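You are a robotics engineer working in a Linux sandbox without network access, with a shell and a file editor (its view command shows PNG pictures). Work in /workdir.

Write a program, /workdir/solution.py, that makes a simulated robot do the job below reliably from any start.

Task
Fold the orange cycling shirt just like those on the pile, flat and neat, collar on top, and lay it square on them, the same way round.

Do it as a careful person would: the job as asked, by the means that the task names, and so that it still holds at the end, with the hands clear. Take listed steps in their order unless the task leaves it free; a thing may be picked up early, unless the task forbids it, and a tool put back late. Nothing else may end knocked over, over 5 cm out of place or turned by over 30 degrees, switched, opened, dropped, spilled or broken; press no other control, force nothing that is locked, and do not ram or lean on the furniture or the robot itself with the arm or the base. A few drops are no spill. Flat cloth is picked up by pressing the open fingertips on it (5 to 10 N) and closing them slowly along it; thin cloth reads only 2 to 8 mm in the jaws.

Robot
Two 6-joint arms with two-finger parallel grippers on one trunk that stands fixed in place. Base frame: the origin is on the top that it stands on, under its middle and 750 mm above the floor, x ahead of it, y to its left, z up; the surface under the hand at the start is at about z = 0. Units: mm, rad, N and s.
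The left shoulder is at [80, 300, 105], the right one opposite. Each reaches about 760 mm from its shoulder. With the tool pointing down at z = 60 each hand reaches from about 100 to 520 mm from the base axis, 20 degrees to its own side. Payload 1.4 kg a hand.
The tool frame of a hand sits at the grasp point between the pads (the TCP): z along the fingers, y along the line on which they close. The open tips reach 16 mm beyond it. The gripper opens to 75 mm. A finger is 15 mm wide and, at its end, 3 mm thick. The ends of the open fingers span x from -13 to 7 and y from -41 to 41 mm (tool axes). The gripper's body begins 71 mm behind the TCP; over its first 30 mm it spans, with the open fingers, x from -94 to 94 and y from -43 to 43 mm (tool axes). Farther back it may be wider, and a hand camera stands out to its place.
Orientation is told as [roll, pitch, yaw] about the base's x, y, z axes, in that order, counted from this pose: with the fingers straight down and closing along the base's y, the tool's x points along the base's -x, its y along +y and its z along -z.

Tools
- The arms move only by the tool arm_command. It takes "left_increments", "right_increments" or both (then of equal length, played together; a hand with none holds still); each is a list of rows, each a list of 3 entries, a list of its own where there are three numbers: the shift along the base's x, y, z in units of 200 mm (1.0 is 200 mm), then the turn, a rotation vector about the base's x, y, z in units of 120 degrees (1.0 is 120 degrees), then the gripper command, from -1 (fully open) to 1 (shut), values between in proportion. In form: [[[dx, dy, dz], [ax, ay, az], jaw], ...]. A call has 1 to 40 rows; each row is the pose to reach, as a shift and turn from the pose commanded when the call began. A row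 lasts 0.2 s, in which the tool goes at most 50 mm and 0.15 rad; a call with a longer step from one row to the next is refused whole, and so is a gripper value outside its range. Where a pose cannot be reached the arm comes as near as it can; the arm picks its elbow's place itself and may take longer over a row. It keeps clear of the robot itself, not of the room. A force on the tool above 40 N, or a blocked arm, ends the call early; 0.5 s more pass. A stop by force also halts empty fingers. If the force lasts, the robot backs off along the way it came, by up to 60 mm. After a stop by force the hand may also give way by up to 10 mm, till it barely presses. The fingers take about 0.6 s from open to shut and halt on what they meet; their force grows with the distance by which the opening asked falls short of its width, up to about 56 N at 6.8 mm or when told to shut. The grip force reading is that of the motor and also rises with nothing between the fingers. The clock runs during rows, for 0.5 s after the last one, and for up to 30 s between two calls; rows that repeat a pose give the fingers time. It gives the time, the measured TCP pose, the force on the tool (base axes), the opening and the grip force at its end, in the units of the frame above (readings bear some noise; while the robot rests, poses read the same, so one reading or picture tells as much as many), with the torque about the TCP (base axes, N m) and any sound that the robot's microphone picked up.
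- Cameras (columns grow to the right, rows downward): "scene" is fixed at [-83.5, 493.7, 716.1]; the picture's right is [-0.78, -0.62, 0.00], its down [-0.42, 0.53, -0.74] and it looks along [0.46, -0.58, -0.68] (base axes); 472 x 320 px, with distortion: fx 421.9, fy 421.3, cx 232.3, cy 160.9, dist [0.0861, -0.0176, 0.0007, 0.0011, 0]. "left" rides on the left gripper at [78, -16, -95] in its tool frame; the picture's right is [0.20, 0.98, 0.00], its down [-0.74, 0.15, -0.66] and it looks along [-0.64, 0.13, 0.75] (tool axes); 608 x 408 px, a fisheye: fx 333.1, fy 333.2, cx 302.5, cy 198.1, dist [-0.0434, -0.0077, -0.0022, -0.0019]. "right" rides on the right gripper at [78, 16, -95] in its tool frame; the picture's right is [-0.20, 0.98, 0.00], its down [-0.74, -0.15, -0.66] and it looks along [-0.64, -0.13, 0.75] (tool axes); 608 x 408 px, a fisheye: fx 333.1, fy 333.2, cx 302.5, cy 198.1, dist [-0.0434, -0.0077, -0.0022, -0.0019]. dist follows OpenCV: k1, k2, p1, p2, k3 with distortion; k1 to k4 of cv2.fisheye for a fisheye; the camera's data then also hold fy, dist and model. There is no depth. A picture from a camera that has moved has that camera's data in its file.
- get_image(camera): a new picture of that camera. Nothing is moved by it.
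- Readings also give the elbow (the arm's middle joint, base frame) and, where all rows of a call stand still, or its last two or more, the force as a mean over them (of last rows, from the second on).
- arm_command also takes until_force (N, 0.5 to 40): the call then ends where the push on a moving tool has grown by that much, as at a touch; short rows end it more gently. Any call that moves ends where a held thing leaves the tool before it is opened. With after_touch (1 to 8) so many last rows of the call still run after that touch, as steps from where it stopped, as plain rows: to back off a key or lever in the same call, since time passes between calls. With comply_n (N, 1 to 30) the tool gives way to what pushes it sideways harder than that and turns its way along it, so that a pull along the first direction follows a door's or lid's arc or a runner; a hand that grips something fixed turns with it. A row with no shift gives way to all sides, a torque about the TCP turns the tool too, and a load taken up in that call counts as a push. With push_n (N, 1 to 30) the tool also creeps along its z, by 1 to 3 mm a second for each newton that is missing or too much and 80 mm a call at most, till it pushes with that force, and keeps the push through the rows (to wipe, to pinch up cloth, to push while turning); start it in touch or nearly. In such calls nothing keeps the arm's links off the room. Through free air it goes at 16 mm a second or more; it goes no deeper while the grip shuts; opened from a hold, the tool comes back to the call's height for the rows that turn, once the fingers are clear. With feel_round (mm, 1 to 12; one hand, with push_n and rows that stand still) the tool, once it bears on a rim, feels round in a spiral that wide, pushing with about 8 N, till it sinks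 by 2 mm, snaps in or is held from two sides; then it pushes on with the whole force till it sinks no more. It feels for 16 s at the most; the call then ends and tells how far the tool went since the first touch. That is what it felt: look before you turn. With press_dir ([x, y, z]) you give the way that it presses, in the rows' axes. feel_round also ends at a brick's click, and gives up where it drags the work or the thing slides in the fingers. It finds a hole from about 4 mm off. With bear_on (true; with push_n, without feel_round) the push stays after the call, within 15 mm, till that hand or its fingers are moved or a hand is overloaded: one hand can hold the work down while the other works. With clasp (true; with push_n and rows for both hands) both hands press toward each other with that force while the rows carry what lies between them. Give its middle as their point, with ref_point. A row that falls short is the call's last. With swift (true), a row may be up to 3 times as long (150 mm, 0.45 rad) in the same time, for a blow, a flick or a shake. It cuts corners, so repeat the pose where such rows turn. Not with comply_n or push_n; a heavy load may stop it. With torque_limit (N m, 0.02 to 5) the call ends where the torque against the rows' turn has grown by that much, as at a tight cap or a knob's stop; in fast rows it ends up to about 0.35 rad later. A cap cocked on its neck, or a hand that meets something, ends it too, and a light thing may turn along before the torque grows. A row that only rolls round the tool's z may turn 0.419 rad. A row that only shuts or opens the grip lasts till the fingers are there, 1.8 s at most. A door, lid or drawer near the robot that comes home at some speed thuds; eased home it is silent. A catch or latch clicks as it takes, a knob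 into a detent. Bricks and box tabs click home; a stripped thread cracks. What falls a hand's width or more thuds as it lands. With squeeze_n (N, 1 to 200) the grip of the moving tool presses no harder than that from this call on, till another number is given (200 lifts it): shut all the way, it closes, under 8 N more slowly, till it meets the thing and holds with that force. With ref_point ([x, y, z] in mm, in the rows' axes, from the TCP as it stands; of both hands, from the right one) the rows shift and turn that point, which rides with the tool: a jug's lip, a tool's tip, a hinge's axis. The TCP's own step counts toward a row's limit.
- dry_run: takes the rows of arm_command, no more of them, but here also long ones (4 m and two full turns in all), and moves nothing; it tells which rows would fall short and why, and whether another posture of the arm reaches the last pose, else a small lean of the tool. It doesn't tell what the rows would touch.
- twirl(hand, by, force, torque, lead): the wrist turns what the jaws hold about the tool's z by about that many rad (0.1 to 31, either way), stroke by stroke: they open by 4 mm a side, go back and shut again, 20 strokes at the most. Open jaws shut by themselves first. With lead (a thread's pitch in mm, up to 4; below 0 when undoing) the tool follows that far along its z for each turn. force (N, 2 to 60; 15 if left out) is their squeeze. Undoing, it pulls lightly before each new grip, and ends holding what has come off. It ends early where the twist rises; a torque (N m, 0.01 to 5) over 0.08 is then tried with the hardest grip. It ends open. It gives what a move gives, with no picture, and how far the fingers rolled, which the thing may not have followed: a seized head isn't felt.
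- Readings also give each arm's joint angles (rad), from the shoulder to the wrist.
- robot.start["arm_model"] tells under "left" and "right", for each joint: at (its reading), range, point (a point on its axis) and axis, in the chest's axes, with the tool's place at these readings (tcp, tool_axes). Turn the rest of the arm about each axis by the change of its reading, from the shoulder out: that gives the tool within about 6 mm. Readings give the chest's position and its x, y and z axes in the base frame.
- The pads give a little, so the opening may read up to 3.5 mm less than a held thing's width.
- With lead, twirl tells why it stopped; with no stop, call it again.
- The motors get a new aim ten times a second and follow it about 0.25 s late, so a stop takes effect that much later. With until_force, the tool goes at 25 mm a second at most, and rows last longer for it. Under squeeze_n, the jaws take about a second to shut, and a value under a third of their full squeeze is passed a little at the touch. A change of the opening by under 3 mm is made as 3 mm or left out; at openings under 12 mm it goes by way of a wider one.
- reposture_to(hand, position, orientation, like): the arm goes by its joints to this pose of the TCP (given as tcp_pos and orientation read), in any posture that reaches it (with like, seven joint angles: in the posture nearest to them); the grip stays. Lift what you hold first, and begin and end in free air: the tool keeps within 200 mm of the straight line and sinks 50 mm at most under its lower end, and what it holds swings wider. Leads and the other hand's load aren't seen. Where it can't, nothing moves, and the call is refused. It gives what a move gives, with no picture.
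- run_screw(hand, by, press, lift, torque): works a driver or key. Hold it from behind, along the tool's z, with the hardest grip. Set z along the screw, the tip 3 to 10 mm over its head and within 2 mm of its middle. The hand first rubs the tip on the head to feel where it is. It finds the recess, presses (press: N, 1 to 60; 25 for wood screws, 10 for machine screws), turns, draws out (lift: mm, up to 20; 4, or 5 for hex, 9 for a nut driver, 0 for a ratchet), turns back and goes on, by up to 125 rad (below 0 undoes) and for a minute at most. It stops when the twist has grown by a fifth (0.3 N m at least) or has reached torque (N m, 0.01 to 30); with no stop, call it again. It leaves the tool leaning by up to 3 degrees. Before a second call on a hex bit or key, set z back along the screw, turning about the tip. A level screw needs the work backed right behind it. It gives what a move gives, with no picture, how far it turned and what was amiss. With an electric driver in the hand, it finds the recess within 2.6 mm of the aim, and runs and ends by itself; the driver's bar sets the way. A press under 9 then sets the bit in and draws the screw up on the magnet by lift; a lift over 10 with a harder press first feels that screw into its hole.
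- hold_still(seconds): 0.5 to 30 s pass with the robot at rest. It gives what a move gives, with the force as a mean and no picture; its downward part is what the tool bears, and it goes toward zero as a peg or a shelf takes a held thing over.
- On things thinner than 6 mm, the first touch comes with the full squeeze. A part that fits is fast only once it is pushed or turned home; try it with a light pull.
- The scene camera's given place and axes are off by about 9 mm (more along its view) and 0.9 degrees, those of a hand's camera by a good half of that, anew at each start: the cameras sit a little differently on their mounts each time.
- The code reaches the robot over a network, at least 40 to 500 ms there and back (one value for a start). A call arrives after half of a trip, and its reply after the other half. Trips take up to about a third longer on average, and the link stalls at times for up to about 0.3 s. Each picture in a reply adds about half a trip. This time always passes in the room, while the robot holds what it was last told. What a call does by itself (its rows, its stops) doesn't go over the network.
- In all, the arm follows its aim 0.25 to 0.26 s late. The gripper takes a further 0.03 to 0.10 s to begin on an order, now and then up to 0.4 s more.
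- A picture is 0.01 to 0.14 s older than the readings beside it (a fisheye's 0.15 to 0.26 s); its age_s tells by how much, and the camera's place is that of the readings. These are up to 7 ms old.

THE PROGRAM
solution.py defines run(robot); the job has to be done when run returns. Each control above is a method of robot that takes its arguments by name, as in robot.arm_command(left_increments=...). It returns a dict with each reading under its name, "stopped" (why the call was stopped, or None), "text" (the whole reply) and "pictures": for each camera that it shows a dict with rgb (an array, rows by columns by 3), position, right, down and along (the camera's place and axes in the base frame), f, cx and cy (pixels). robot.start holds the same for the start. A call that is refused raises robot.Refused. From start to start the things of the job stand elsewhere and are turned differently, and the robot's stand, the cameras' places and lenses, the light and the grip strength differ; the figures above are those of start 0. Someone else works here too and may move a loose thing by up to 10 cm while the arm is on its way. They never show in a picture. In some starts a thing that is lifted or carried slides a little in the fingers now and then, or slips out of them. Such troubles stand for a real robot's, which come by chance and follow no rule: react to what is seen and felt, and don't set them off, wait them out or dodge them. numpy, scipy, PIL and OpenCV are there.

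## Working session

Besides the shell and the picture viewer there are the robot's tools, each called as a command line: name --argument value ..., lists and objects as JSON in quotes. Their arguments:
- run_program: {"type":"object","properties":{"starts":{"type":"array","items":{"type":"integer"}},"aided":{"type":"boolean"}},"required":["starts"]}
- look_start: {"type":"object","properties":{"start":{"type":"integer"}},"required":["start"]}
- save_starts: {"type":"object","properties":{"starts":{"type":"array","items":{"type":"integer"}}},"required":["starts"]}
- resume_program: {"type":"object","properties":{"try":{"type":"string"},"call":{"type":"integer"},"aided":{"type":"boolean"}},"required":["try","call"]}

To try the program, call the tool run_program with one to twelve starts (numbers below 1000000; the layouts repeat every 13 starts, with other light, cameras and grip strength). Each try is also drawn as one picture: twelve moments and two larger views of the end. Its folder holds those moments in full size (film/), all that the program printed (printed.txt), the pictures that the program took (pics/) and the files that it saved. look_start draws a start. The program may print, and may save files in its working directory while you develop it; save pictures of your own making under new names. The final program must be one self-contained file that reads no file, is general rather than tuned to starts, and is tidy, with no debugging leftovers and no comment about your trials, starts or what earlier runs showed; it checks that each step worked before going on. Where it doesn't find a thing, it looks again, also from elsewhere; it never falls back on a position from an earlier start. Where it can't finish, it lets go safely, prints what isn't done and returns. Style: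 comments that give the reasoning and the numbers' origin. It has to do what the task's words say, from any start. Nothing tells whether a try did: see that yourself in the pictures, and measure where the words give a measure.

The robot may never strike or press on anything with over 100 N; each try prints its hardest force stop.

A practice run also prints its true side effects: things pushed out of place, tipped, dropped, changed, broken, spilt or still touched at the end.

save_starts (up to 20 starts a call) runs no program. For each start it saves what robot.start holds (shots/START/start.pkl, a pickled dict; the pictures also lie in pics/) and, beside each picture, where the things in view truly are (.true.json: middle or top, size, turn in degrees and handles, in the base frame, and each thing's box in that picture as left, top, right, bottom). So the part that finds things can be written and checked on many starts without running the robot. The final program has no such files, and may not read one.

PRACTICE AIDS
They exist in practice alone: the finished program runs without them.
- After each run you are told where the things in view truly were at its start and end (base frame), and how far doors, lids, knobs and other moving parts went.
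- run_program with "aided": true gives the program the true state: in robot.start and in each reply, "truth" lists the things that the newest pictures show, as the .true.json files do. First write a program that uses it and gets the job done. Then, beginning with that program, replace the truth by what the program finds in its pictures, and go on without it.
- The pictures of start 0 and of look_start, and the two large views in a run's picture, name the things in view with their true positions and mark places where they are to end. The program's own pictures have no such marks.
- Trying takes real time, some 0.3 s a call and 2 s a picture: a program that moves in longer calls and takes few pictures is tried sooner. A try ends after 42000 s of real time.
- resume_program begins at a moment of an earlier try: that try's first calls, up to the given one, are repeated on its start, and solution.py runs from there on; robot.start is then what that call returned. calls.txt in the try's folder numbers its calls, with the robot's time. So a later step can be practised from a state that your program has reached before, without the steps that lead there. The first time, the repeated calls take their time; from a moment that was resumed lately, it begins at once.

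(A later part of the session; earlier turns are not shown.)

```bash
cd /workdir; sed -n 420,560p src/d_job.py; cat dev/hooks.py
```

```text
        if not free.any():
            raise Trouble("there is no room to draw the pile nearer")
        cost = np.linalg.norm(origins - pile.frame.origin, axis=1) + 120 * np.abs(wrap(angles - pile.frame.angle))
        best = np.argmin(np.where(free, cost, np.inf))
        return Frame(origins[best], angles[best])

    def turn_round(self, serving):
        """Turns the packet fold first to the robot, on a free place that both hands reach."""
        packet = self.packet
        radius = np.hypot(packet.length, packet.width) / 2
        origins, angles = candidates(np.arange(300, 420, 10), np.arange(-260, 261, 10), np.arange(-30, 31, 5))
        free = self.table.margin(origins) > radius
        for frame in (self.pile.frame, serving):
            free &= edge_distance(origins, self.pile.corners(frame)) > radius + 15
        if not free.any():
            raise Trouble("there is no room to turn the folded shirt")
        strain = self.strain(placed(np.array([(-packet.length / 2, 65), (-packet.length / 2, -65)]), origins, angles))
        cost = strain + 0.3 * np.linalg.norm(origins - packet.frame.origin, axis=1) + 100 * np.abs(wrap(angles - serving.angle))
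        best = np.argmin(np.where(free, cost, np.inf))
        goal = Frame(origins[best], angles[best] + np.pi)
        note("goal", goal.origin, float(np.degrees(goal.angle)), float(strain[best]))
        self.slide(packet.frame, goal, 6, P['push'], (0, 2 * np.pi, -2 * np.pi))
        packet.frame = goal

    def lay(self, outline):
        """Lifts the packet by the corners of its fold and lays it on the pile, collar up."""
        packet, goal, height = self.packet, self.pile.frame, self.pile.height
        f, half, hang = packet.frame, packet.width / 2 - P['inset'], packet.length - 10
        facing = np.sign(np.cos(f.angle - goal.angle))
        swing = wrap(goal.angle - f.angle + (facing < 0) * np.pi)
        end, top = packet.length / 2 - 14, height + hang + 18
        first = goal.moved([end - hang - P['lay_back'], 0])
        ways = []
        for side in (1, -1):
            fold = outline[(np.abs(outline[:, 1] - side * half) < 10) & (outline[:, 0] > 0), 0].max()
            held = f.moved([fold - P['fold_in'], 0])
            heading = f.angle + P['fold_across'] * np.pi / 2
            grip = [0, side * half] if not P['fold_across'] else [-6, side * (half + 8)]
            inward = -0.25 * side
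            way = [aim_at(held.world(grip), packet.height + 2, heading, inward * f.axes[1])]
            way += [aim_at(held.world([-0.2 * hang * s * s, side * half]), packet.height + 20 + (top - packet.height - 20) * s, heading, inward * f.axes[1])
                    for s in (0.15, 0.45, 0.75, 1)]
            for s in (0.33, 0.67, 1):
                between = held.moved([-0.2 * hang, 0]).between(first, s, swing * s)
                way.append(aim_at(between.world([0, side * half]), top, heading + swing * s, inward * between.axes[1]))
            for s in (0.15, 0.35, 0.55, 0.75, 0.9, 1):
                z = height + P['drop'] + hang * (P['lay_slope'] * (1 - s) + (1 - P['lay_slope']) * np.sqrt(1 - s * s))
                way.append(aim_at(goal.world([end - (hang + P['lay_back']) * (1 - s), facing * side * half]), z, heading + swing,
                                  facing * inward * goal.axes[1] - P['lay_lean'] * s * goal.axes[0]))
            ways.append(way)
        ways = self.two_hands(ways)
        if not self.take(ways, P['fold_open'], packet.height + 9):
            return False
        for span, step in (((1, 5), 24), ((5, 8), 20), ((8, 11), 16), ((11, None), 15)):
            if not carry(part(ways, *span), step):
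                return False
            note("apex", *ways)
        let_go(ways, 16 * goal.axes[0], 34, P['iron'])
        self.packet = Packet(goal, packet.length, packet.width, height)
        return True

    def push_back(self, goal):
        f, pile = self.pile.frame, self.pile
        side, swing = np.sign(f.local(goal.origin)[1]), wrap(goal.angle - f.angle)
        way = []
        for s, extra in [(0, 25)] + [(s, 0) for s in np.linspace(0, 1, 6)]:
            g = f.between(goal, s, swing * s)
            d = g.local(g.origin + goal.origin - f.origin)
            way.append(aim_at(g.world([-np.clip(60 * d[0] / abs(d[1]), -50, 50), -side * (pile.width / 2 + 12 + extra)]), 12, g.angle))
        ways = self.one_hand([way], 7)
        (arm, way), = ways.items()
        hover(shifted({arm: way[0]}, [0, 0, 30]), 74)
        move({arm: way}, 14, touching=True)
        note("laid", arm)
        move(through(shifted({arm: way[-1]}, at(-side * 20 * goal.axes[1], 0))), 20)
        rise(ways)

    def run(self):
        self.survey()
        folded = []
        for side in (1, -1):
            for attempt in range(3):
                self.watch(folded)
                if self.fold_sleeve(side, attempt):
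                    break
            else:
                raise Trouble("a sleeve could not be pinched")
            folded.append(side)
        outline = self.watch(folded)
        for _ in range(2):
            if self.tuck_in(outline):
                outline = self.watch(folded)
        if self.bring_in_reach():
            outline = self.watch(folded)
        for attempt in range(3):
            if self.fold_in_half(outline):
                break
            outline = self.watch(folded)
        else:
            raise Trouble("the hem could not be pinched")
        self.watch_packet()
        home, serving = self.pile.frame, self.serving_place()
        self.turn_round(serving)
        if serving is not home:
            self.watch_pile()
            home = self.pile.frame
            note("goal", serving.origin, float(np.degrees(serving.angle)))
            self.slide(home, serving, self.pile.height, P['pile_push'])
            self.pile.frame = serving
        else:
            home = None
        self.watch_pile()
        for attempt in range(2):
            if self.lay(self.watch_packet()):
                break
        else:
            raise Trouble("the folded shirt could not be lifted")
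        self.watch_packet()
        note("final", self, self.last.picture())
        if home:
            if P['back'] == 'top':
                self.slide(self.pile.frame, home, self.pile.height + 8, P['pile_push'])
            else:
                self.push_back(home)
            self.packet.frame = self.pile.frame = home
            self.watch_packet()
            note("final", self, self.last.picture())
        for arm in self.arms:
            arm.park()


def run(robot):
    job = Job(robot)
    try:
        job.run()
    except Trouble as trouble:
        print("Not done:", trouble)


# ======================= development only =======================
import warnings; warnings.simplefilter('ignore')
import time as _time, pickle as _pickle, traceback as _tb
_S = dict(n=0, t0=_time.time(), views=[], job=None)
def _log(*a):
    with open('log.txt', 'a') as f: print(*a, file=f)
def _top(view, frame, z, ur, vr, res=1.0):
    U, V = np.meshgrid(np.arange(*ur, res), np.arange(*vr, res), indexing='ij')
    xy = frame.world(np.stack([U, V], -1)); c, A = view.pose()
    uv = project(view.lens, (np.dstack([xy, np.full(U.shape, z)]) - c) @ A.T).astype(np.float32)
    im = cv2.remap(np.ascontiguousarray(view.rgb[:, :, ::-1]), uv[..., 0], uv[..., 1], cv2.INTER_CUBIC)
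    for u in range(-200, 600, 50):
        for v in range(-300, 301, 50):
            cv2.circle(im, (int((v - vr[0]) / res), int((u - ur[0]) / res)), 1, (255, 0, 0) if u and v else (0, 160, 0), -1)
    return im
def _save(im, tag):
    _S['n'] += 1; cv2.imwrite(f"v{_S['n']:02d}_{tag}.jpg", im, [1, 93])
def _keep(tag, view, frame):
    _S['views'].append(dict(tag=tag, hand=view.arm.hand, lens=view.lens, pose=view.pose(), shut=view.shut, origin=frame.origin, angle=frame.angle))
    _pickle.dump(_S['views'], open('views.pkl', 'wb'))
_S['moves'] = []
def _detail(w):
    A, B = w
    for qa, qb in zip(w[A], w[B]):
        (pa, Ta), (pb, Tb) = A.tip(qa), B.tip(qb); v = unit(pa - pb); g0 = (np.zeros(3), 0, np.zeros(3))
        sa, sb = A.misfit(qa, g0, 0)[1], B.misfit(qb, g0, 0)[1]
        g = np.linalg.norm(sa[:, None] - sb, axis=-1) - A.RADII[:, None] - A.RADII
        d = lambda T: '%3.0f/%3.0f cam%4.1f' % (np.degrees(np.arcsin(T[:, 2] @ v)), np.degrees(np.arcsin(T[:2, 2] @ -normal(v))), T[:, 0] @ v)
        _log('  PLANDETAIL', np.round(pa), np.round(pb), 'sep %.0f gap %.0f' % (np.linalg.norm(pa - pb), g.min()), np.unravel_index(g.argmin(), g.shape)[0], np.unravel_index(g.argmin(), g.shape)[1], d(Ta), d(Tb), np.round(qa, 1), np.round(qb, 1))
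    return True
def note(what, *a):
    r = np.round; job = _S['job']
    if what in ('hover', 'shut', 'pinched', 'apex', 'laid'):
        if what == 'pinched': _log('GAP', job.stage, *[x.read('finger_gap') for x in a])
        if what in SNAP.get(job.stage, ()):
            for arm in a:
                v = arm.picture(); _keep(what, v, job.frame); _save(v.rgb[:, :, ::-1], job.stage + '_' + what + arm.hand[0])
            if what in ('apex', 'laid') and job.stage in SCENE: _save(job.robot.get_image(camera='scene')['pictures']['scene']['rgb'][:, :, ::-1], job.stage + '_' + what + 'S')
    elif what == 'moved':
        arm, rows, aim, o = a; tip, tool = arm.tip(); err = arm.read_pose()[0] - aim[0]; R = arm.reading
        _S['moves'].append(dict(hand=arm.hand, aim=aim, q=arm.posture() - arm.offsets, F=arm.read('wrist_force'), T=arm.read('wrist_torque'), o=o, text=R.get('text'), n=len(rows)))
        _pickle.dump(_S['moves'], open('moves.pkl', 'wb'))
        _log(f" t={R['time']:.1f} {arm.hand[0]} n={len(rows)} tip {r(tip)} err {r(err)} lean {np.degrees(np.arccos(-tool[2,2])):.0f} hd {np.degrees(bearing(tool[:,1])):.0f} F {arm.read('wrist_force')} gap {arm.read('finger_gap')} q {r(arm.posture(),1)}", 'sw' if o else '', R['stopped'] or '', 'SHORT '+R['text'].split('arm can:')[1].split(chr(10))[0][:110] if 'arm can:' in R.get('text','') else '')
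        if R['stopped']: print('stop', job.stage, R['stopped'][:60])
    elif what == 'plan' and len(a[0]) == 2 and not _detail(a[0]): pass
    elif what == 'plan': _log('PLAN', ''.join(x.hand[0] for x in a[0]), round(a[1], 1))
    elif what == 'calibrated': _log('CAL', r(job.frame.origin), r(np.degrees(job.frame.angle), 1), r(job.shirt.corner), r(a[1], 2), [r(np.degrees(x.offsets), 1) for x in job.arms])
    elif what == 'pile': p = job.pile; _log('PILE', r(p.frame.origin), r(np.degrees(p.frame.angle), 1), r(p.length), r(p.width), p.height)
    elif what == 'table': _save(np.clip(job.table.margins*1.5+(job.table.margins>0)*60,0,255).astype(np.uint8)[::-1,::-1].repeat(2,0).repeat(2,1), 'table')
    elif what == 'watch':
        _log('WATCH', a[1].arm.hand, r(job.frame.origin), r(np.degrees(job.frame.angle), 1), r(a[2], 2)); _keep(what, a[1], job.frame)
        _save(_top(a[1], job.frame, 6, (-50, 470), (-190, 190)), 'top')
    elif what == 'packet':
        p = job.packet; _log('PACKET', a[1].arm.hand, r(p.frame.origin), r(np.degrees(p.frame.angle), 1), r(p.length), r(p.width)); _keep(what, a[1], p.frame)
        if not p.height: _save(_top(a[1], p.frame, 12, (-160, 160), (-150, 150), .7), 'pack')
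    elif what == 'final':
        _keep(what, a[1], job.pile.frame); _save(_top(a[1], job.pile.frame, 55, (-160, 160), (-150, 150), .7), 'final')
    else: _log(what.upper(), *[r(x, 2) if isinstance(x, (np.ndarray, float)) else x for x in a])
def _staged(name):
    fn = getattr(Job, name)
    def g(self, *a, **k):
        self.stage = name; _log('==', name); out = fn(self, *a, **k)
        if out is False and name != 'tuck_in': _log('FAILED', name); print('failed', name)
        return out
    setattr(Job, name, g)
for _n in ('survey', 'fold_sleeve', 'tuck_in', 'slide', 'fold_in_half', 'lay', 'push_back'): _staged(_n)
_init = Job.__init__
def _init2(self, robot): _init(self, robot); _S['job'] = self
Job.__init__ = _init2
_run = run
def run(robot):
    if 'truth' in robot.start:
        neck = [t for t in robot.start['truth'] if 'orange' in t['name']][0]['neck']
        key = {78: 0, 94: 1 if neck[1] > 20 else 3, 71: 2, 301: 4, 268: 5, 293: 6, 75: 7, 82: 8, 86: 9, 290: 10, 273: 11, 291: 12}[int(neck[0])]
        P.update(VARIANTS.get(key, {})); _log('VARIANT', VARIANTS.get(key))
    try: _run(robot)
    except Exception: _log(_tb.format_exc()); print(_tb.format_exc()[-120:])
    _log('real', round(_time.time() - _S['t0']))
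```

```bash
cd /workdir; cat src/b_see.py src/c_pile.py; cat dev/mont.py
```

```text
# ---------------------------------------------------------------- seeing

def project(lens, rays):
    """Pixels of directions in a fisheye camera's own axes."""
    k = lens["dist"]
    r = np.hypot(rays[..., 0], rays[..., 1]) + 1e-9
    t = np.minimum(np.arctan2(r, rays[..., 2]), 1.45)
    scale = t * (1 + t**2 * (k[0] + t**2 * (k[1] + t**2 * (k[2] + t**2 * k[3])))) / r
    return np.stack([lens["cx"] + lens["f"] * rays[..., 0] * scale,
                     lens["cy"] + lens["fy"] * rays[..., 1] * scale], -1)


def unproject(lens, pixels):
    K = np.array([[lens["f"], 0, lens["cx"]], [0, lens["fy"], lens["cy"]], [0, 0, 1.0]])
    flat = cv2.fisheye.undistortPoints(pixels.reshape(-1, 1, 2).astype(float), K, np.array(lens["dist"], float))
    return np.c_[flat[:, 0], np.ones(len(pixels))]


def pick(image, pixels):
    """The image's values at these pixels, or at its rim for those beyond it."""
    column, row = np.moveaxis(pixels.round().astype(int), -1, 0)
    return image[row.clip(0, image.shape[0] - 1), column.clip(0, image.shape[1] - 1)]


def free_field(hand, margin):
    """Where a hand camera's picture shows neither its rim nor the shut fingers."""
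    free = np.zeros((408, 608), np.uint8)
    cv2.circle(free, (302, 198), 330, 1, -1)
    fingers = np.array([(303, 148), (321, 148), (345, 205), (424, 300), (424, 315), (466, 315), (480, 408),
                        (165, 408), (170, 345), (218, 335), (222, 290), (285, 205)])
    cv2.fillPoly(free, [fingers if hand == "right" else fingers * [-1, 1] + [605, 0]], 0)
    return cv2.erode(free, np.ones((2 * margin + 1,) * 2), borderValue=0) > 0


def colours(rgb):
    """Hue in degrees, saturation and value from 0 to 1, after taking out the camera's colour cast
    (judged by the bright, pale pixels, which are mostly table)."""
    image = cv2.GaussianBlur(rgb.astype(np.float32), (0, 0), 0.8)
    pale = (image.min(2) > 0.75 * image.max(2)) & (image.min(2) > 120)
    if pale.sum() > 2000:
        white = np.median(image[pale], axis=0)
        image *= white.mean() / white
    return np.moveaxis(cv2.cvtColor(image / 255, cv2.COLOR_RGB2HSV), -1, 0)


def is_orange(rgb):
    hue, saturation, value = colours(rgb)
    return ((hue < 33) | (hue > 352)) & (saturation > 0.36) & (value > 0.25)


class View:
    """A hand camera's picture, with the means to lay it on a level plane."""

    def __init__(self, picture, arm):
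        self.rgb, self.lens, self.arm = picture["rgb"], picture, arm
        self.read_place = np.array(picture["position"], float)
        self.read_axes = np.array([picture["right"], picture["down"], picture["along"]], float)
        _, tool, points, axes = arm.chain(arm.posture() - arm.offsets)
        # How the camera turns and shifts with the six joint offsets and the six of its mount.
        self.sway = np.block([[axes.T, tool, np.zeros((3, 3))],
                              [np.cross(axes, self.read_place - points).T, np.zeros((3, 3)), tool]])
        self.shut = arm.opening < 5

    def pose(self, error=None):
        if error is None:
            error = self.sway @ np.r_[self.arm.offsets, self.arm.mount]
        return self.read_place + error[3:], self.read_axes @ turn(error[:3]).T

    def on_plane(self, rays, z, error=None):
        place, axes = self.pose(error)
        d = rays @ axes
        return place[:2] + d[:, :2] * ((z - place[2]) / np.minimum(d[:, 2], -0.05))[:, None]

    def blobs(self, mask):
        """Outlines, in pixels, of the mask's sizeable patches, the largest first."""
        mask = cv2.morphologyEx(mask.astype(np.uint8), cv2.MORPH_OPEN, np.ones((3, 3)))
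        found = cv2.findContours(mask, cv2.RETR_EXTERNAL, cv2.CHAIN_APPROX_NONE)[0]
        return [c[:, 0].astype(float) for c in sorted(found, key=cv2.contourArea, reverse=True)
                if cv2.contourArea(c) > 1500]

    def edge(self, outline):
        """Rays to an outline, set to a fraction of a pixel, which of them are the thing's own edge
        (and not the picture's or a finger's), and which have bare table beside them."""
        tangent = np.roll(outline, -3, 0) - np.roll(outline, 3, 0)
        across = tangent[:, ::-1] * [-1, 1] / (np.hypot(*tangent.T)[:, None] + 1e-9)
        probe = outline[:, None] + across[:, None] * np.arange(-4, 4.1, 0.5)[:, None]
        colour = np.stack([map_coordinates(self.rgb[..., i].astype(float), [probe[..., 1], probe[..., 0]],
                                           order=1, mode="nearest") for i in range(3)], -1)
        inner, outer = colour[:, :2].mean(1), colour[:, -2:].mean(1)
        change = (outer - inner)[:, None]
        share = ((colour - inner[:, None]) * change).sum(-1) / ((change * change).sum(-1) + 1)
        pixels = outline + across * (4.25 - 0.5 * share.clip(0, 1).sum(1))[:, None].clip(-2, 2)
        own = pick(free_field(self.arm.hand, 4), outline)
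        if not self.shut:
            own = (outer.max(1) > 110) & (np.abs(outline - [303.5, 203.5]) < [298, 198]).all(1)
        table = (outer.min(1) > 90) & (outer.min(1) > 0.7 * outer.max(1))
        return unproject(self.lens, pixels), own, own & table

    def shirt_edge(self):
        """`edge` for the orange patch that borders most on the table: wood in the room is orange too."""
        edges = [self.edge(outline) for outline in self.blobs(is_orange(self.rgb))[:6]]
        edges = [e for e in edges if e[2].sum() > 60]
        return max(edges, key=lambda e: e[2].sum()) if edges else None

    def shirt_outline(self, z):
        """Points on the shirt's edge, which lies about z over the table."""
        edge = self.shirt_edge()
        return np.zeros((0, 2)) if edge is None else self.on_plane(edge[0][edge[1]], z)


class Shirt:
    """A T-shirt's cut in its own frame, from the middle of the collar's back edge.

    The numbers are this kind of shirt's outline, measured in calibrated pictures; `stretch`
    fits them to the one on the table."""

    CUT = np.array([(0, 0), (-2, 23), (-8, 42), (-17, 53), (-5, 66), (28, 147), (62, 210), (94, 260),
                    (187, 203), (170, 165), (433, 165)], float)

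    def __init__(self, stretch=(1, 1)):
        self.half = self.CUT * stretch
        self.outline = np.vstack([self.half[::-1], self.half[1:] * [1, -1]])
        self.top, self.length = self.half[3, 0], self.half[-1, 0]
        self.cuff, self.armpit, self.corner = self.half[7:9], self.half[9], self.half[10]


def find_flat_shirt(points):
    """The frame that lays the cut best on these edge points, and their median misfit."""
    points = points[::max(1, len(points) // 120)]
    outline, middle, fits = Shirt().outline, (points.min(0) + points.max(0)) / 2, []
    for angle in np.arange(0, 2 * np.pi, np.pi / 8):
        fit = least_squares(lambda x: edge_distance(Frame(x[:2], x[2]).local(points), outline),
                            np.r_[middle - 200 * toward(angle), angle], loss="soft_l1", f_scale=8,
                            x_scale=[1, 1, 0.005], max_nfev=25)
        fits.append((fit.cost, Frame(fit.x[:2], wrap(fit.x[2])), np.median(np.abs(fit.fun))))
    return min(fits, key=lambda f: f[0])[1:]


def calibrate(views, frame):
    """Fits the shirt's place and size and both arms' errors so that all views of the flat shirt agree.

    Sets the arms' offsets and mounts; returns the shirt's frame, its cut and the median misfit."""
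    seen = [(view, view.shirt_edge()) for view in views]
    seen = [(view, edge[0][edge[2]][::4]) for view, edge in seen if edge is not None]
    # Expected sizes of the unknowns: the joints' add up to the stated 2 to 6 degrees at the hand.
    arm_spread = np.r_[np.radians([1, 1, 1.5, 1.5, 1.5, 2.5, 0.4, 0.4, 0.4]), 3, 3, 3]
    view_spread = np.r_[np.radians([0.3] * 3), 1.5, 1.5, 1.5]
    spread = np.r_[100, 100, 0.3, 0.01, 0.01, arm_spread, arm_spread, np.tile(view_spread, len(seen))]
    x = np.zeros(len(spread))

    def misfit(view, rays, y):
        return edge_distance(frame.moved(y[:2], y[2]).local(view.on_plane(rays, 2.5, y[5:])), Shirt(1 + y[3:5]).outline)

    steps = np.r_[0.1, 0.1, [2e-4] * 6, 0.1, 0.1, 0.1]
    for trusted in (30, 20, 12, 8, 5, 3, 2, 1.5, 1.5, 1.5):     # mm; worse points count for little
        curvature, pull, errors = np.diag(spread**-2), x / spread**2, []
        for i, (view, rays) in enumerate(seen):
            mix = np.zeros((11, len(x)))
            mix[:5, :5] = np.eye(5)
            first = 5 + 12 * HANDS.index(view.arm.hand)
            mix[5:, first:first + 12] = view.sway
            mix[5:, 29 + 6 * i:35 + 6 * i] = np.eye(6)
            y = mix @ x
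            error = misfit(view, rays, y)
            J = np.array([(misfit(view, rays, y + d) - error) / d.sum() for d in np.diag(steps)]).T @ mix
            weight = 1 / (1 + (error / trusted)**2)**2 / trusted**2
            curvature += J.T @ (J * weight[:, None])
            pull += J.T @ (error * weight)
            errors += list(np.abs(error))
        x -= np.linalg.solve(curvature, pull)
    for view, _ in seen:
        first = 5 + 12 * HANDS.index(view.arm.hand)
        view.arm.offsets, view.arm.mount = x[first:first + 6], x[first + 6:first + 12]
    return frame.moved(x[:2], x[2]), Shirt(1 + x[3:5]), np.median(errors)


def follow(frame, marks, outline):
    """Moves the frame so that its marks lie on the outline; also gives the share of them that do."""
    tree = cKDTree(outline)

    def misfit(x):
        return tree.query(frame.moved(x[:2], x[2]).world(marks))[0]

    fits = [least_squares(misfit, [u, v, 0], loss="soft_l1", f_scale=3, x_scale=[1, 1, 0.005], max_nfev=30)
            for u, v in ((0, 0), (0, 25), (0, -25), (25, 0), (-25, 0))]
    fit = min(fits, key=lambda f: f.cost)
    return frame.moved(fit.x[:2], fit.x[2]), np.mean(fit.fun < 6)


class Table:
    """A map, in cells of 10 mm, of where the views show table or the flat shirt on it."""

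    CELLS = np.stack(np.meshgrid(np.arange(0, 800, 10.0), np.arange(-800, 800, 10.0), indexing="ij"), -1)

    def __init__(self, views, pile):
        votes = np.zeros(self.CELLS.shape[:2])
        for view in views:
            place, axes = view.pose()
            rays = np.dstack([self.CELLS, 0 * votes]) - place
            pixels = project(view.lens, rays @ axes.T)
            _, saturation, value = colours(view.rgb)
            bare = pick((saturation < 0.25) & (value > 0.45) | is_orange(view.rgb), pixels)
            seen = pick(free_field(view.arm.hand, 8), pixels) & (place[2] > 0.55 * np.linalg.norm(rays, axis=-1))
            votes += view.shut * seen * np.where(bare, 1.1, -1)
        # The pile hides the table under and just behind it.
        under = edge_distance(self.CELLS.reshape(-1, 2), pile.corners()).reshape(votes.shape) < 25
        free = np.pad((votes > 0) | under, 1).astype(np.uint8)
        self.margins = 10 * cv2.distanceTransform(cv2.morphologyEx(free, cv2.MORPH_CLOSE, np.ones((3, 3))), cv2.DIST_L2, 3) - 5

    def margin(self, points):
        """How far each point lies from the table's edge or anything fixed on it."""
        return pick(self.margins, ((points - self.CELLS[0, 0]) / 10 + 1)[..., ::-1])


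class Packet:
    """A folded shirt: its frame (from its middle, u from the collar to the fold), its size, and the
    height of the surface on which the next thing lies."""

    def __init__(self, frame, length, width, height=0.0):
        self.frame, self.length, self.width, self.height = frame, length, width, height

    def corners(self, frame=None):
        return (frame or self.frame).world(box(self.length, self.width))


def side_lines(local):
    """Offset and slope of the left and right edges of a long patch, from the middle of its length."""
    u0, u1 = local[:, 0].min(), local[:, 0].max()
    middle = local[np.abs(local[:, 0] - (u0 + u1) / 2) < 0.33 * (u1 - u0)]
    centre = (middle[:, 1].min() + middle[:, 1].max()) / 2
    return [np.polyfit(*middle[side * (middle[:, 1] - centre) > 0].T, 1) for side in (1, -1)]


def fit_packet(points):
    """Frame (from the middle, u away from the collar), length and width of a folded shirt's outline,
    and the depth of the collar's notch, which tells that end from the fold."""
    centre, size, degrees = cv2.minAreaRect(points.astype(np.float32))
    frame = Frame(centre, np.radians(degrees + (90 if size[1] > size[0] else 0)))
    for _ in range(2):
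        left, right = side_lines(frame.local(points))
        frame = frame.moved([0, (left[1] + right[1]) / 2], np.arctan((left[0] + right[0]) / 2))
    u, v = frame.local(points).T
    width = left[1] - right[1]

    def notch(way):
        middle, wings = np.abs(v) < 0.08 * width, np.abs(np.abs(v) - 0.27 * width) < 0.1 * width
        if not middle.any() or not wings.any():
            return 0.0
        return np.mean([(way * u[wings & (s * v > 0)]).max(initial=0) for s in (1, -1)]) - (way * u[middle]).max()

    depths = notch(-1), notch(1)
    frame = frame.moved([(u.min() + u.max()) / 2, 0], 0 if depths[0] > depths[1] else np.pi)
    return frame, u.max() - u.min(), width, max(depths) - min(depths)


def pile_edges(view):
    """Rays to the edge of each coloured patch, other than orange, that stands on the table: to the
    top shirt's own edge, going by the patch's chief colour."""
    hue, saturation, value = colours(view.rgb)
    coloured = (saturation > 0.3) & (value > 0.15) & ~is_orange(view.rgb)
    for outline in view.blobs(coloured)[:8]:
        if view.edge(outline)[2].mean() < 0.3:
            continue
        patch = cv2.fillPoly(np.zeros(hue.shape, np.uint8), [outline.astype(np.int32)], 1).astype(bool) & coloured
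        chief = np.argmax(np.histogram(hue[patch], 24, (0, 360))[0]) * 15 + 7.5
        for top in view.blobs(patch & (np.abs(wrap(np.radians(hue - chief))) < 0.7))[:1]:
            rays, own, _ = view.edge(top)
            yield rays[own], own.mean()


def pile_edge(view, height):
    """Rays to the whole edge of a folded shirt that this view shows, or None."""
    for rays, whole in pile_edges(view):
        points = view.on_plane(rays, height)
        size = np.sort(cv2.minAreaRect(points.astype(np.float32))[1]) if len(points) > 50 else (0, 0)
        if whole > 0.97 and size[0] > 120 and size[1] < 330 and fit_packet(points)[3] > 6:
            return rays
    return None


def pile_height(views, edges):
    """The height at which two views of the top shirt's edge agree best. That edge is at half the
    shirt's thickness, about 10 mm under its top."""
    heights = np.arange(10, 110, 2.0)
    apart = [np.linalg.norm(np.subtract(*(fit_packet(view.on_plane(rays, z))[0].origin for view, rays in zip(views, edges))))
             for z in heights]
    return heights[np.argmin(apart)] + 10
exec(open('/workdir/dev/viz.py').read())
# usage: mont.py run starts(comma) pattern(comma) scale [cols]
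run=sys.argv[1]; starts=sys.argv[2].split(','); pats=sys.argv[3].split(','); sc=float(sys.argv[4])
rows=[]
for s in starts:
    fs=sorted(f for p in pats for f in glob.glob(f'/workdir/runs/{run}_start{s}/v*{p}.jpg'))
    rows.append([lab(cv2.resize(cv2.imread(f),None,fx=sc,fy=sc,interpolation=cv2.INTER_AREA),s+' '+os.path.basename(f)[1:-4]) for f in fs])
if len(sys.argv)>5: n=int(sys.argv[5]); ims=sum(rows,[])
else:
    n=max(map(len,rows)); b=np.zeros((10,10,3),np.uint8); ims=sum([r+[b]*(n-len(r)) for r in rows],[])
m=tile(ims,n); cv2.imwrite('/workdir/dev/m.png',m); print(m.shape)
```

```bash
cd /workdir; for s in 0 1 2 3 4 5 6 7 8 10 11 12; do echo "#### $s"; grep -E "^(VARIANT|GAP|PACKET|PILE|GOAL|INPLACE|STOPPED|FAILED|STRIP)" runs/010_start$s/log.txt | cut -c1-110 | sed -e 's/  */ /g' | tr '\n' ';' | cut -c1-1500; echo; done
```

```text
#### 0
VARIANT {};PILE [346. 451.] 334.2 219.0 177.0 44.0;INPLACE 274 0.9;GAP fold_sleeve 2.8;INPLACE 480 3.49;GAP fold_sleeve 4.6;STRIP [1.000e-02 7.839e+01] [ -0.09 -85.89] [434.6 88.12] [ 426.28 -132.42] 89.09;INPLACE 975 4.6;GAP fold_in_half 3.4 3.5;PACKET right [144. 11.] -8.7 227.0 173.0;GOAL [300. -40.] 150.0 97.72;PILE [346. 449.] 334.2 219.0 177.0 44.0;GOAL [350. 220.] -30.0;PILE [344. 226.] 330.6 219.0 177.0 44.0;PACKET left [304. -56.] 144.6 226.0 179.0;INPLACE 622 2.05;GAP lay 6.6 7.3;PACKET left [360. 215.] 324.8 221.0 198.0;PACKET left [296. 350.] 275.7 180.0 170.0;

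#### 1
VARIANT {'close_rows': 12, 'back': 'side'};PILE [295. 498.] 10.3 221.0 177.0 42.0;INPLACE 498 3.04;GAP fold_sleeve 2.8;INPLACE 608 1.66;GAP fold_sleeve 3.4;INPLACE 378 2.68;GAP tuck_in 1.7;INPLACE 357 4.38;GAP tuck_in 2.2;STRIP [6.000e-02 9.069e+01] [ 2.000e-02 -6.875e+01] [412.64 107.12] [421.98 -48.98] 62.46;INPLACE 932 19.83;GAP fold_in_half 5.0 2.8;PACKET right [157. 42.] 5.3 199.0 179.0;GOAL [300. -30.] 150.0 90.05;PILE [294. 497.] 10.8 221.0 177.0 42.0;GOAL [360. 210.] -30.0;PILE [354. 210.] 331.9 221.0 177.0 42.0;PACKET left [319. -31.] 161.4 213.0 178.0;INPLACE 700 1.95;GAP lay 0.0 3.6;FAILED lay;PACKET left [312. -28.] 176.3 203.0 176.0;INPLACE 724 1.66;GAP lay 4.5 2.8;PACKET left [355. 205.] 328.4 221.0 194.0;PACKET left [276. 507.] -6.3 213.0 197.0;

#### 2
VARIANT {'fold_across': True};PILE [319. 484.] 30.0 217.0 174.0 48.0;INPLACE 496 4.1;GAP fold_sleeve 4.0;INPLACE 482 2.96;GAP fold_sleeve 4.0;INPLACE 337 3.93;GAP tuck_in 0.0;INPLACE 238 9.07;GAP tuck_in 0.0;STRIP [4.000e-02 8.435e+01] [ -0. -85.89] [384.53 150.18] [439.73 -86.59] 100.18;INPLACE 937 4.47;GAP fold_in_half 3.2 6.4;PACKET left [147. -11.] -8.0 205.0 210.0;GOAL [ 390. -130.] 210.0 98.96;PILE [320. 484.] 31.7 217.0 174.0 48.0;GOAL [310. 120.] 30.0;PILE [309. 120.] 30.8 217.0 174.0 48.0;PACKET right [ 397. -130.] 213.9 202.0 210.0;INPLACE 823 14.39;GAP lay 2.4 2.0;PACKET left [300. 118.] 28.5 246.0 239.0;PACKET left [308. 396.] 17.2 232.0 175.0;

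#### 3
VARIANT {'close_rows': 12, 'lay_lean': 0.3, 'back': 'side', 'inset': 16};PILE [296. 467.] 333.0 219.0 177.0 42.0;INPLACE 366 5.34;GAP fold_sleeve 3.6;INPLACE 272 5.04;GAP fold_sleeve 3.3;INPLACE 280 1.69;GAP tuck_in 0.9;INPLACE 313 4.04;GAP tuck_in 2.1;STRIP [-1.000e-02 8.155e+01] [-8.000e-02 -8.609e+01] [433.28 57.97] [ 438.51 -127.86] 84.34;INPLACE 816 5.99;GAP fold_in_half 3.9 3.9;PACKET left [158. -0.] 3.0 240.0 190.0;GOAL [300. -50.] 150.0 105.9;PILE [300. 469.] 333.3 219.0 177.0 42.0;GOAL [350. 220.] -30.0;PILE [353. 221.] 329.2 219.0 177.0 42.0;PACKET left [293. -59.] 128.7 244.0 191.0;INPLACE 648 6.86;GAP lay 6.9 4.2;PACKET left [381. 212.] 330.7 214.0 205.0;PACKET left [371. 452.] 316.5 216.0 205.0;

#### 4
VARIANT {};PILE [290. 123.] 40.4 222.0 178.0 38.0;INPLACE 471 4.77;GAP fold_sleeve 2.7;INPLACE 509 84.41;GAP fold_sleeve 2.7;INPLACE 282 9.17;GAP tuck_in 0.0;INPLACE 268 5.93;GAP tuck_in 0.0;GOAL [ 360. -150.] 45.0 178.59;STRIP [-5.000e-02 7.342e+01] [ -0.1 -89.71] [427.59 48.96] [ 356.57 -197.7 ] 121.7;INPLACE 969 3.24;GAP fold_in_half 1.6 2.3;STOPPED the left hand fell short 4;STOPPED the right hand fell short 4;STOPPED the right hand fell short 4;FAILED fold_in_half;STRIP [-0.14 68.93] [ -0.27 -90.01] [399.56 41.51] [ 343.8 -171.55] 88.18;INPLACE 1128 4.23;GAP fold_in_half 2.7 3.1;PACKET right [ 304. -268.] 45.4 199.0 224.0;GOAL [ 400. -120.] 210.0 88.92;PILE [289. 122.] 40.7 222.0 178.0 38.0;PACKET right [ 422. -134.] 209.3 212.0 226.0;INPLACE 546 3.66;GAP lay 1.6 0.0;FAILED lay;PACKET right [ 421. -136.] 210.5 215.0 229.0;INPLACE 976 4.38;GAP lay 2.7 1.6;STOPPED the right hand fell short 1;STOPPED the right hand fell short 1;PACKET left [281. 114.] 41.0 239.0 238.0;

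#### 5
VARIANT {'close_rows': 12, 'inset': 16};PILE [284. 102.] 48.1 224.0 179.0 36.0;INPLACE 555 4.58;GAP fold_sleeve 3.3;INPLACE 403 91.8;GAP fold_sleeve 2.9;GOAL [ 360. -160.] 45.0 180.39;STRIP [-4.000e-02 8.121e+01] [-7.000e-02 -8.989e+01] [437.62 47.73] [ 404.31 -143.99] 83.15;INPLACE 1050 11.35;GAP fold_in_half 4.6 6.6;PACKET right [ 274. -276.] 43.0 189.0 191.0;GOAL [ 400. -130.] 210.0 97.59;PILE [281. 107.] 48.5 224.0 179.0 36.0;PACKET right [ 413. -140.] 215.7 234.0 172.0;INPLACE 621 20.61;GAP lay 0.0 2.2;FAILED lay;PACKET right [ 415. -131.] 217.8 235.0 173.0;INPLACE 843 13.27;GAP lay 0.0 3.7;FAILED lay;

#### 6
VARIANT {'fold_across': True, 'straighten': 22};PILE [278. 109.] 47.8 225.0 181.0 30.0;INPLACE 538 4.15;GAP fold_sleeve 2.9;INPLACE 287 116.26;GAP fold_sleeve 2.9;INPLACE 309 5.21;GAP tuck_in 1.8;GOAL [ 380. -210.] 30.0 185.79;STRIP [-7.000e-02 8.627e+01] [-5.000e-02 -8.718e+01] [443.85 52.53] [ 418.16 -108.93] 67.62;INPLACE 1006 6.96;GAP fold_in_half 4.2 2.4;PACKET right [ 257. -273.] 35.5 206.0 182.0;GOAL [ 400. -120.] 210.0 89.15;PILE [275. 108.] 47.8 225.0 181.0 30.0;PACKET right [ 412. -126.] 204.8 208.0 180.0;INPLACE 962 11.79;GAP lay 2.0 6.4;PACKET left [287. 134.] 15.2 285.0 191.0;

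#### 7
VARIANT {'iron': 0, 'lay_back': 10, 'pile_push': 14};PILE [269. 490.] 337.6 215.0 174.0 50.0;INPLACE 486 4.15;GAP fold_sleeve 3.6;INPLACE 433 2.43;GAP fold_sleeve 3.8;INPLACE 347 1.54;GAP tuck_in 3.2;STRIP [-2.000e-02 8.562e+01] [-7.000e-02 -7.893e+01] [438.6 78.07] [423.26 -97.27] 72.4;INPLACE 922 5.77;GAP fold_in_half 4.8 3.5;

#### 8
VARIANT {'close_rows': 12, 'lay_back': 45, 'vh': 80};PILE [338. 400.] 357.0 216.0 174.0 48.0;INPLACE 354 2.98;GAP fold_sleeve 2.8;INPLACE 496 2.99;GAP fold_sleeve 2.8;INPLACE 379 2.27;GAP tuck_in 1.9;INPLACE 338 5.61;GAP tuck_in 2.8;STRIP [-0. 91.53] [ -0. -76.88] [422.78 90.43] [428.04 -58.59] 60.21;INPLACE 893 7.74;GAP fold_in_half 2.6 5.8;PACKET right [151. -36.] 0.1 207.0 174.0;GOAL [400. -60.] 150.0 59.17;PILE [334. 402.] 357.6 216.0 174.0 48.0;GOAL [350. 220.] -30.0;PILE [353. 235.] 335.9 216.0 174.0 48.0;PACKET left [406. -77.] 142.8 219.0 171.0;INPLACE 647 4.49;GAP lay 6.1 7.0;PACKET left [374. 230.] 332.8 209.0 185.0;PACKET left [360. 310.] 340.4 215.0 181.0;

#### 10
VARIANT {'lay_lean': 0.3, 'vh': 80};PILE [270. 152.] 47.6 226.0 183.0 32.0;INPLACE 532 5.69;GAP fold_sleeve 3.1;INPLACE 508 93.63;GAP fold_sleeve 2.9;GOAL [ 380. -190.] 35.0 182.5;STRIP [-5.000e-02 8.182e+01] [-4.000e-02 -8.846e+01] [440.35 43.76] [ 409.46 -139.42] 73.36;INPLACE 915 6.41;GAP fold_in_half 6.0 7.2;PACKET right [ 518. -294.] 17.5 367.0 140.0;GOAL [ 410. -170.] 210.0 155.71;PILE [274. 141.] 47.8 226.0 183.0 32.0;PACKET right [ 407. -233.] 203.6 203.0 136.0;

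#### 11
VARIANT {'close_rows': 12, 'iron': 0, 'lay_slope': 0.6};PILE [241. 102.] 42.7 234.0 188.0 20.0;INPLACE 505 1.86;GAP fold_sleeve 3.8;INPLACE 298 52.13;GAP fold_sleeve 2.9;INPLACE 309 8.87;GAP tuck_in 2.2;GOAL [ 350. -150.] 45.0 176.6;STRIP [-5.000e-02 8.255e+01] [-9.000e-02 -9.393e+01] [441.65 45.62] [ 386.48 -152.63] 89.55;INPLACE 874 7.65;GAP fold_in_half 4.5 3.2;STOPPED the right hand fell short 4;STOPPED the right hand fell short 4;STOPPED the right hand fell short 4;FAILED fold_in_half;

#### 12
VARIANT {'straighten': 8, 'fold_open': 56, 'fold_in': 12};PILE [282. 126.] 45.9 217.0 174.0 40.0;INPLACE 534 3.67;GAP fold_sleeve 3.1;INPLACE 505 95.01;GAP fold_sleeve 2.8;GOAL [ 350. -150.] 45.0 175.46;STRIP [-3.000e-02 7.891e+01] [-5.00e-02 -8.71e+01] [435.33 48.12] [ 406.63 -137.29] 73.71;INPLACE 1115 13.98;GAP fold_in_half 5.9 6.3;STOPPED the right hand fell short 3;STOPPED stopped in row 2 (left hand): the arm was blocked (arm near the other arm); the commanded pose is now ;STOPPED the right hand fell short 3;FAILED fold_in_half;
```

```bash
cd /workdir; python3 dev/mont.py 010 0,1,2,3,8,4,6 pack,final 0.5
```

```text
(1617, 1080, 3)
```

View /workdir/dev/m.png

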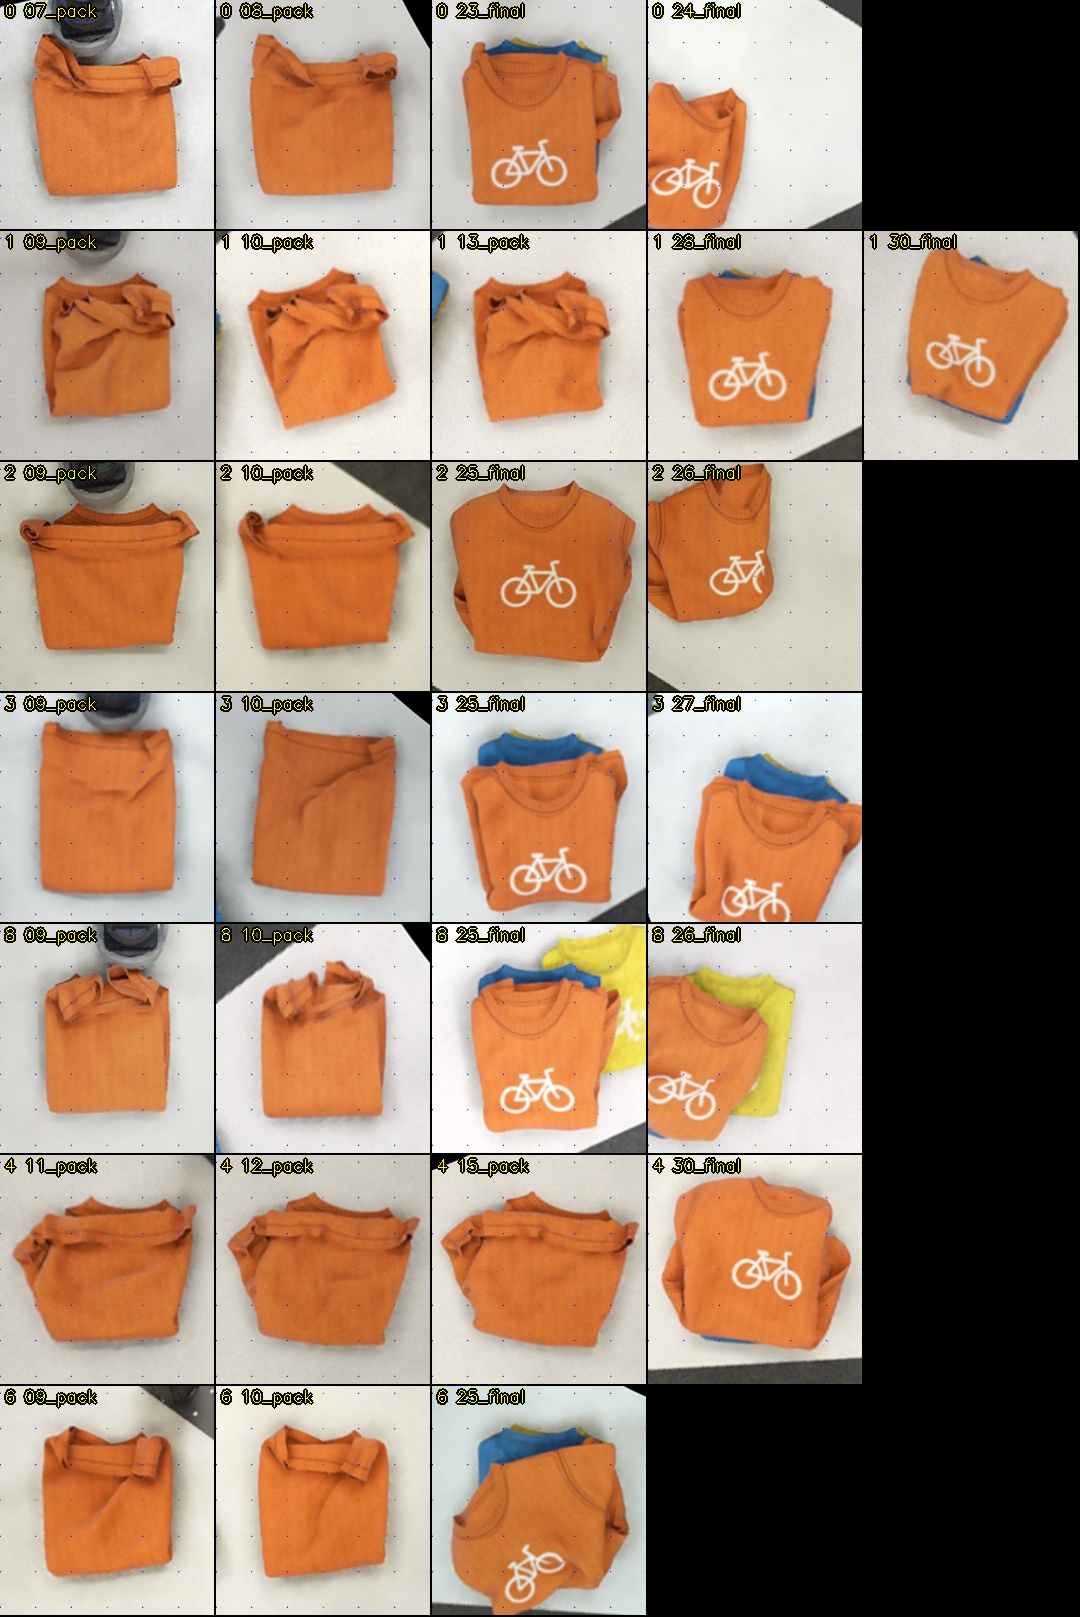

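```bash
cd /workdir; python3 dev/mont.py 010 0,1,2,3,7,8 top 0.55; ls old; ls runs/010_start8
```

```text
(1728, 1055, 3)
hooks7.py
src7
calls.txt
film
film.png
log.txt
moves.pkl
pics
printed.txt
solution.py
v01_table.jpg
v02_top.jpg
v03_top.jpg
v04_top.jpg
v05_top.jpg
v06_top.jpg
v07_fold_in_half_laidl.jpg
v08_fold_in_half_laidr.jpg
v09_pack.jpg
v10_pack.jpg
v11_lay_pinchedl.jpg
v12_lay_pinchedr.jpg
v13_lay_apexl.jpg
v14_lay_apexr.jpg
v15_lay_apexS.jpg
v16_lay_apexl.jpg
v17_lay_apexr.jpg
v18_lay_apexS.jpg
v19_lay_apexl.jpg
v20_lay_apexr.jpg
v21_lay_apexS.jpg
v22_lay_apexl.jpg
v23_lay_apexr.jpg
v24_lay_apexS.jpg
v25_final.jpg
v26_final.jpg
views.pkl
```

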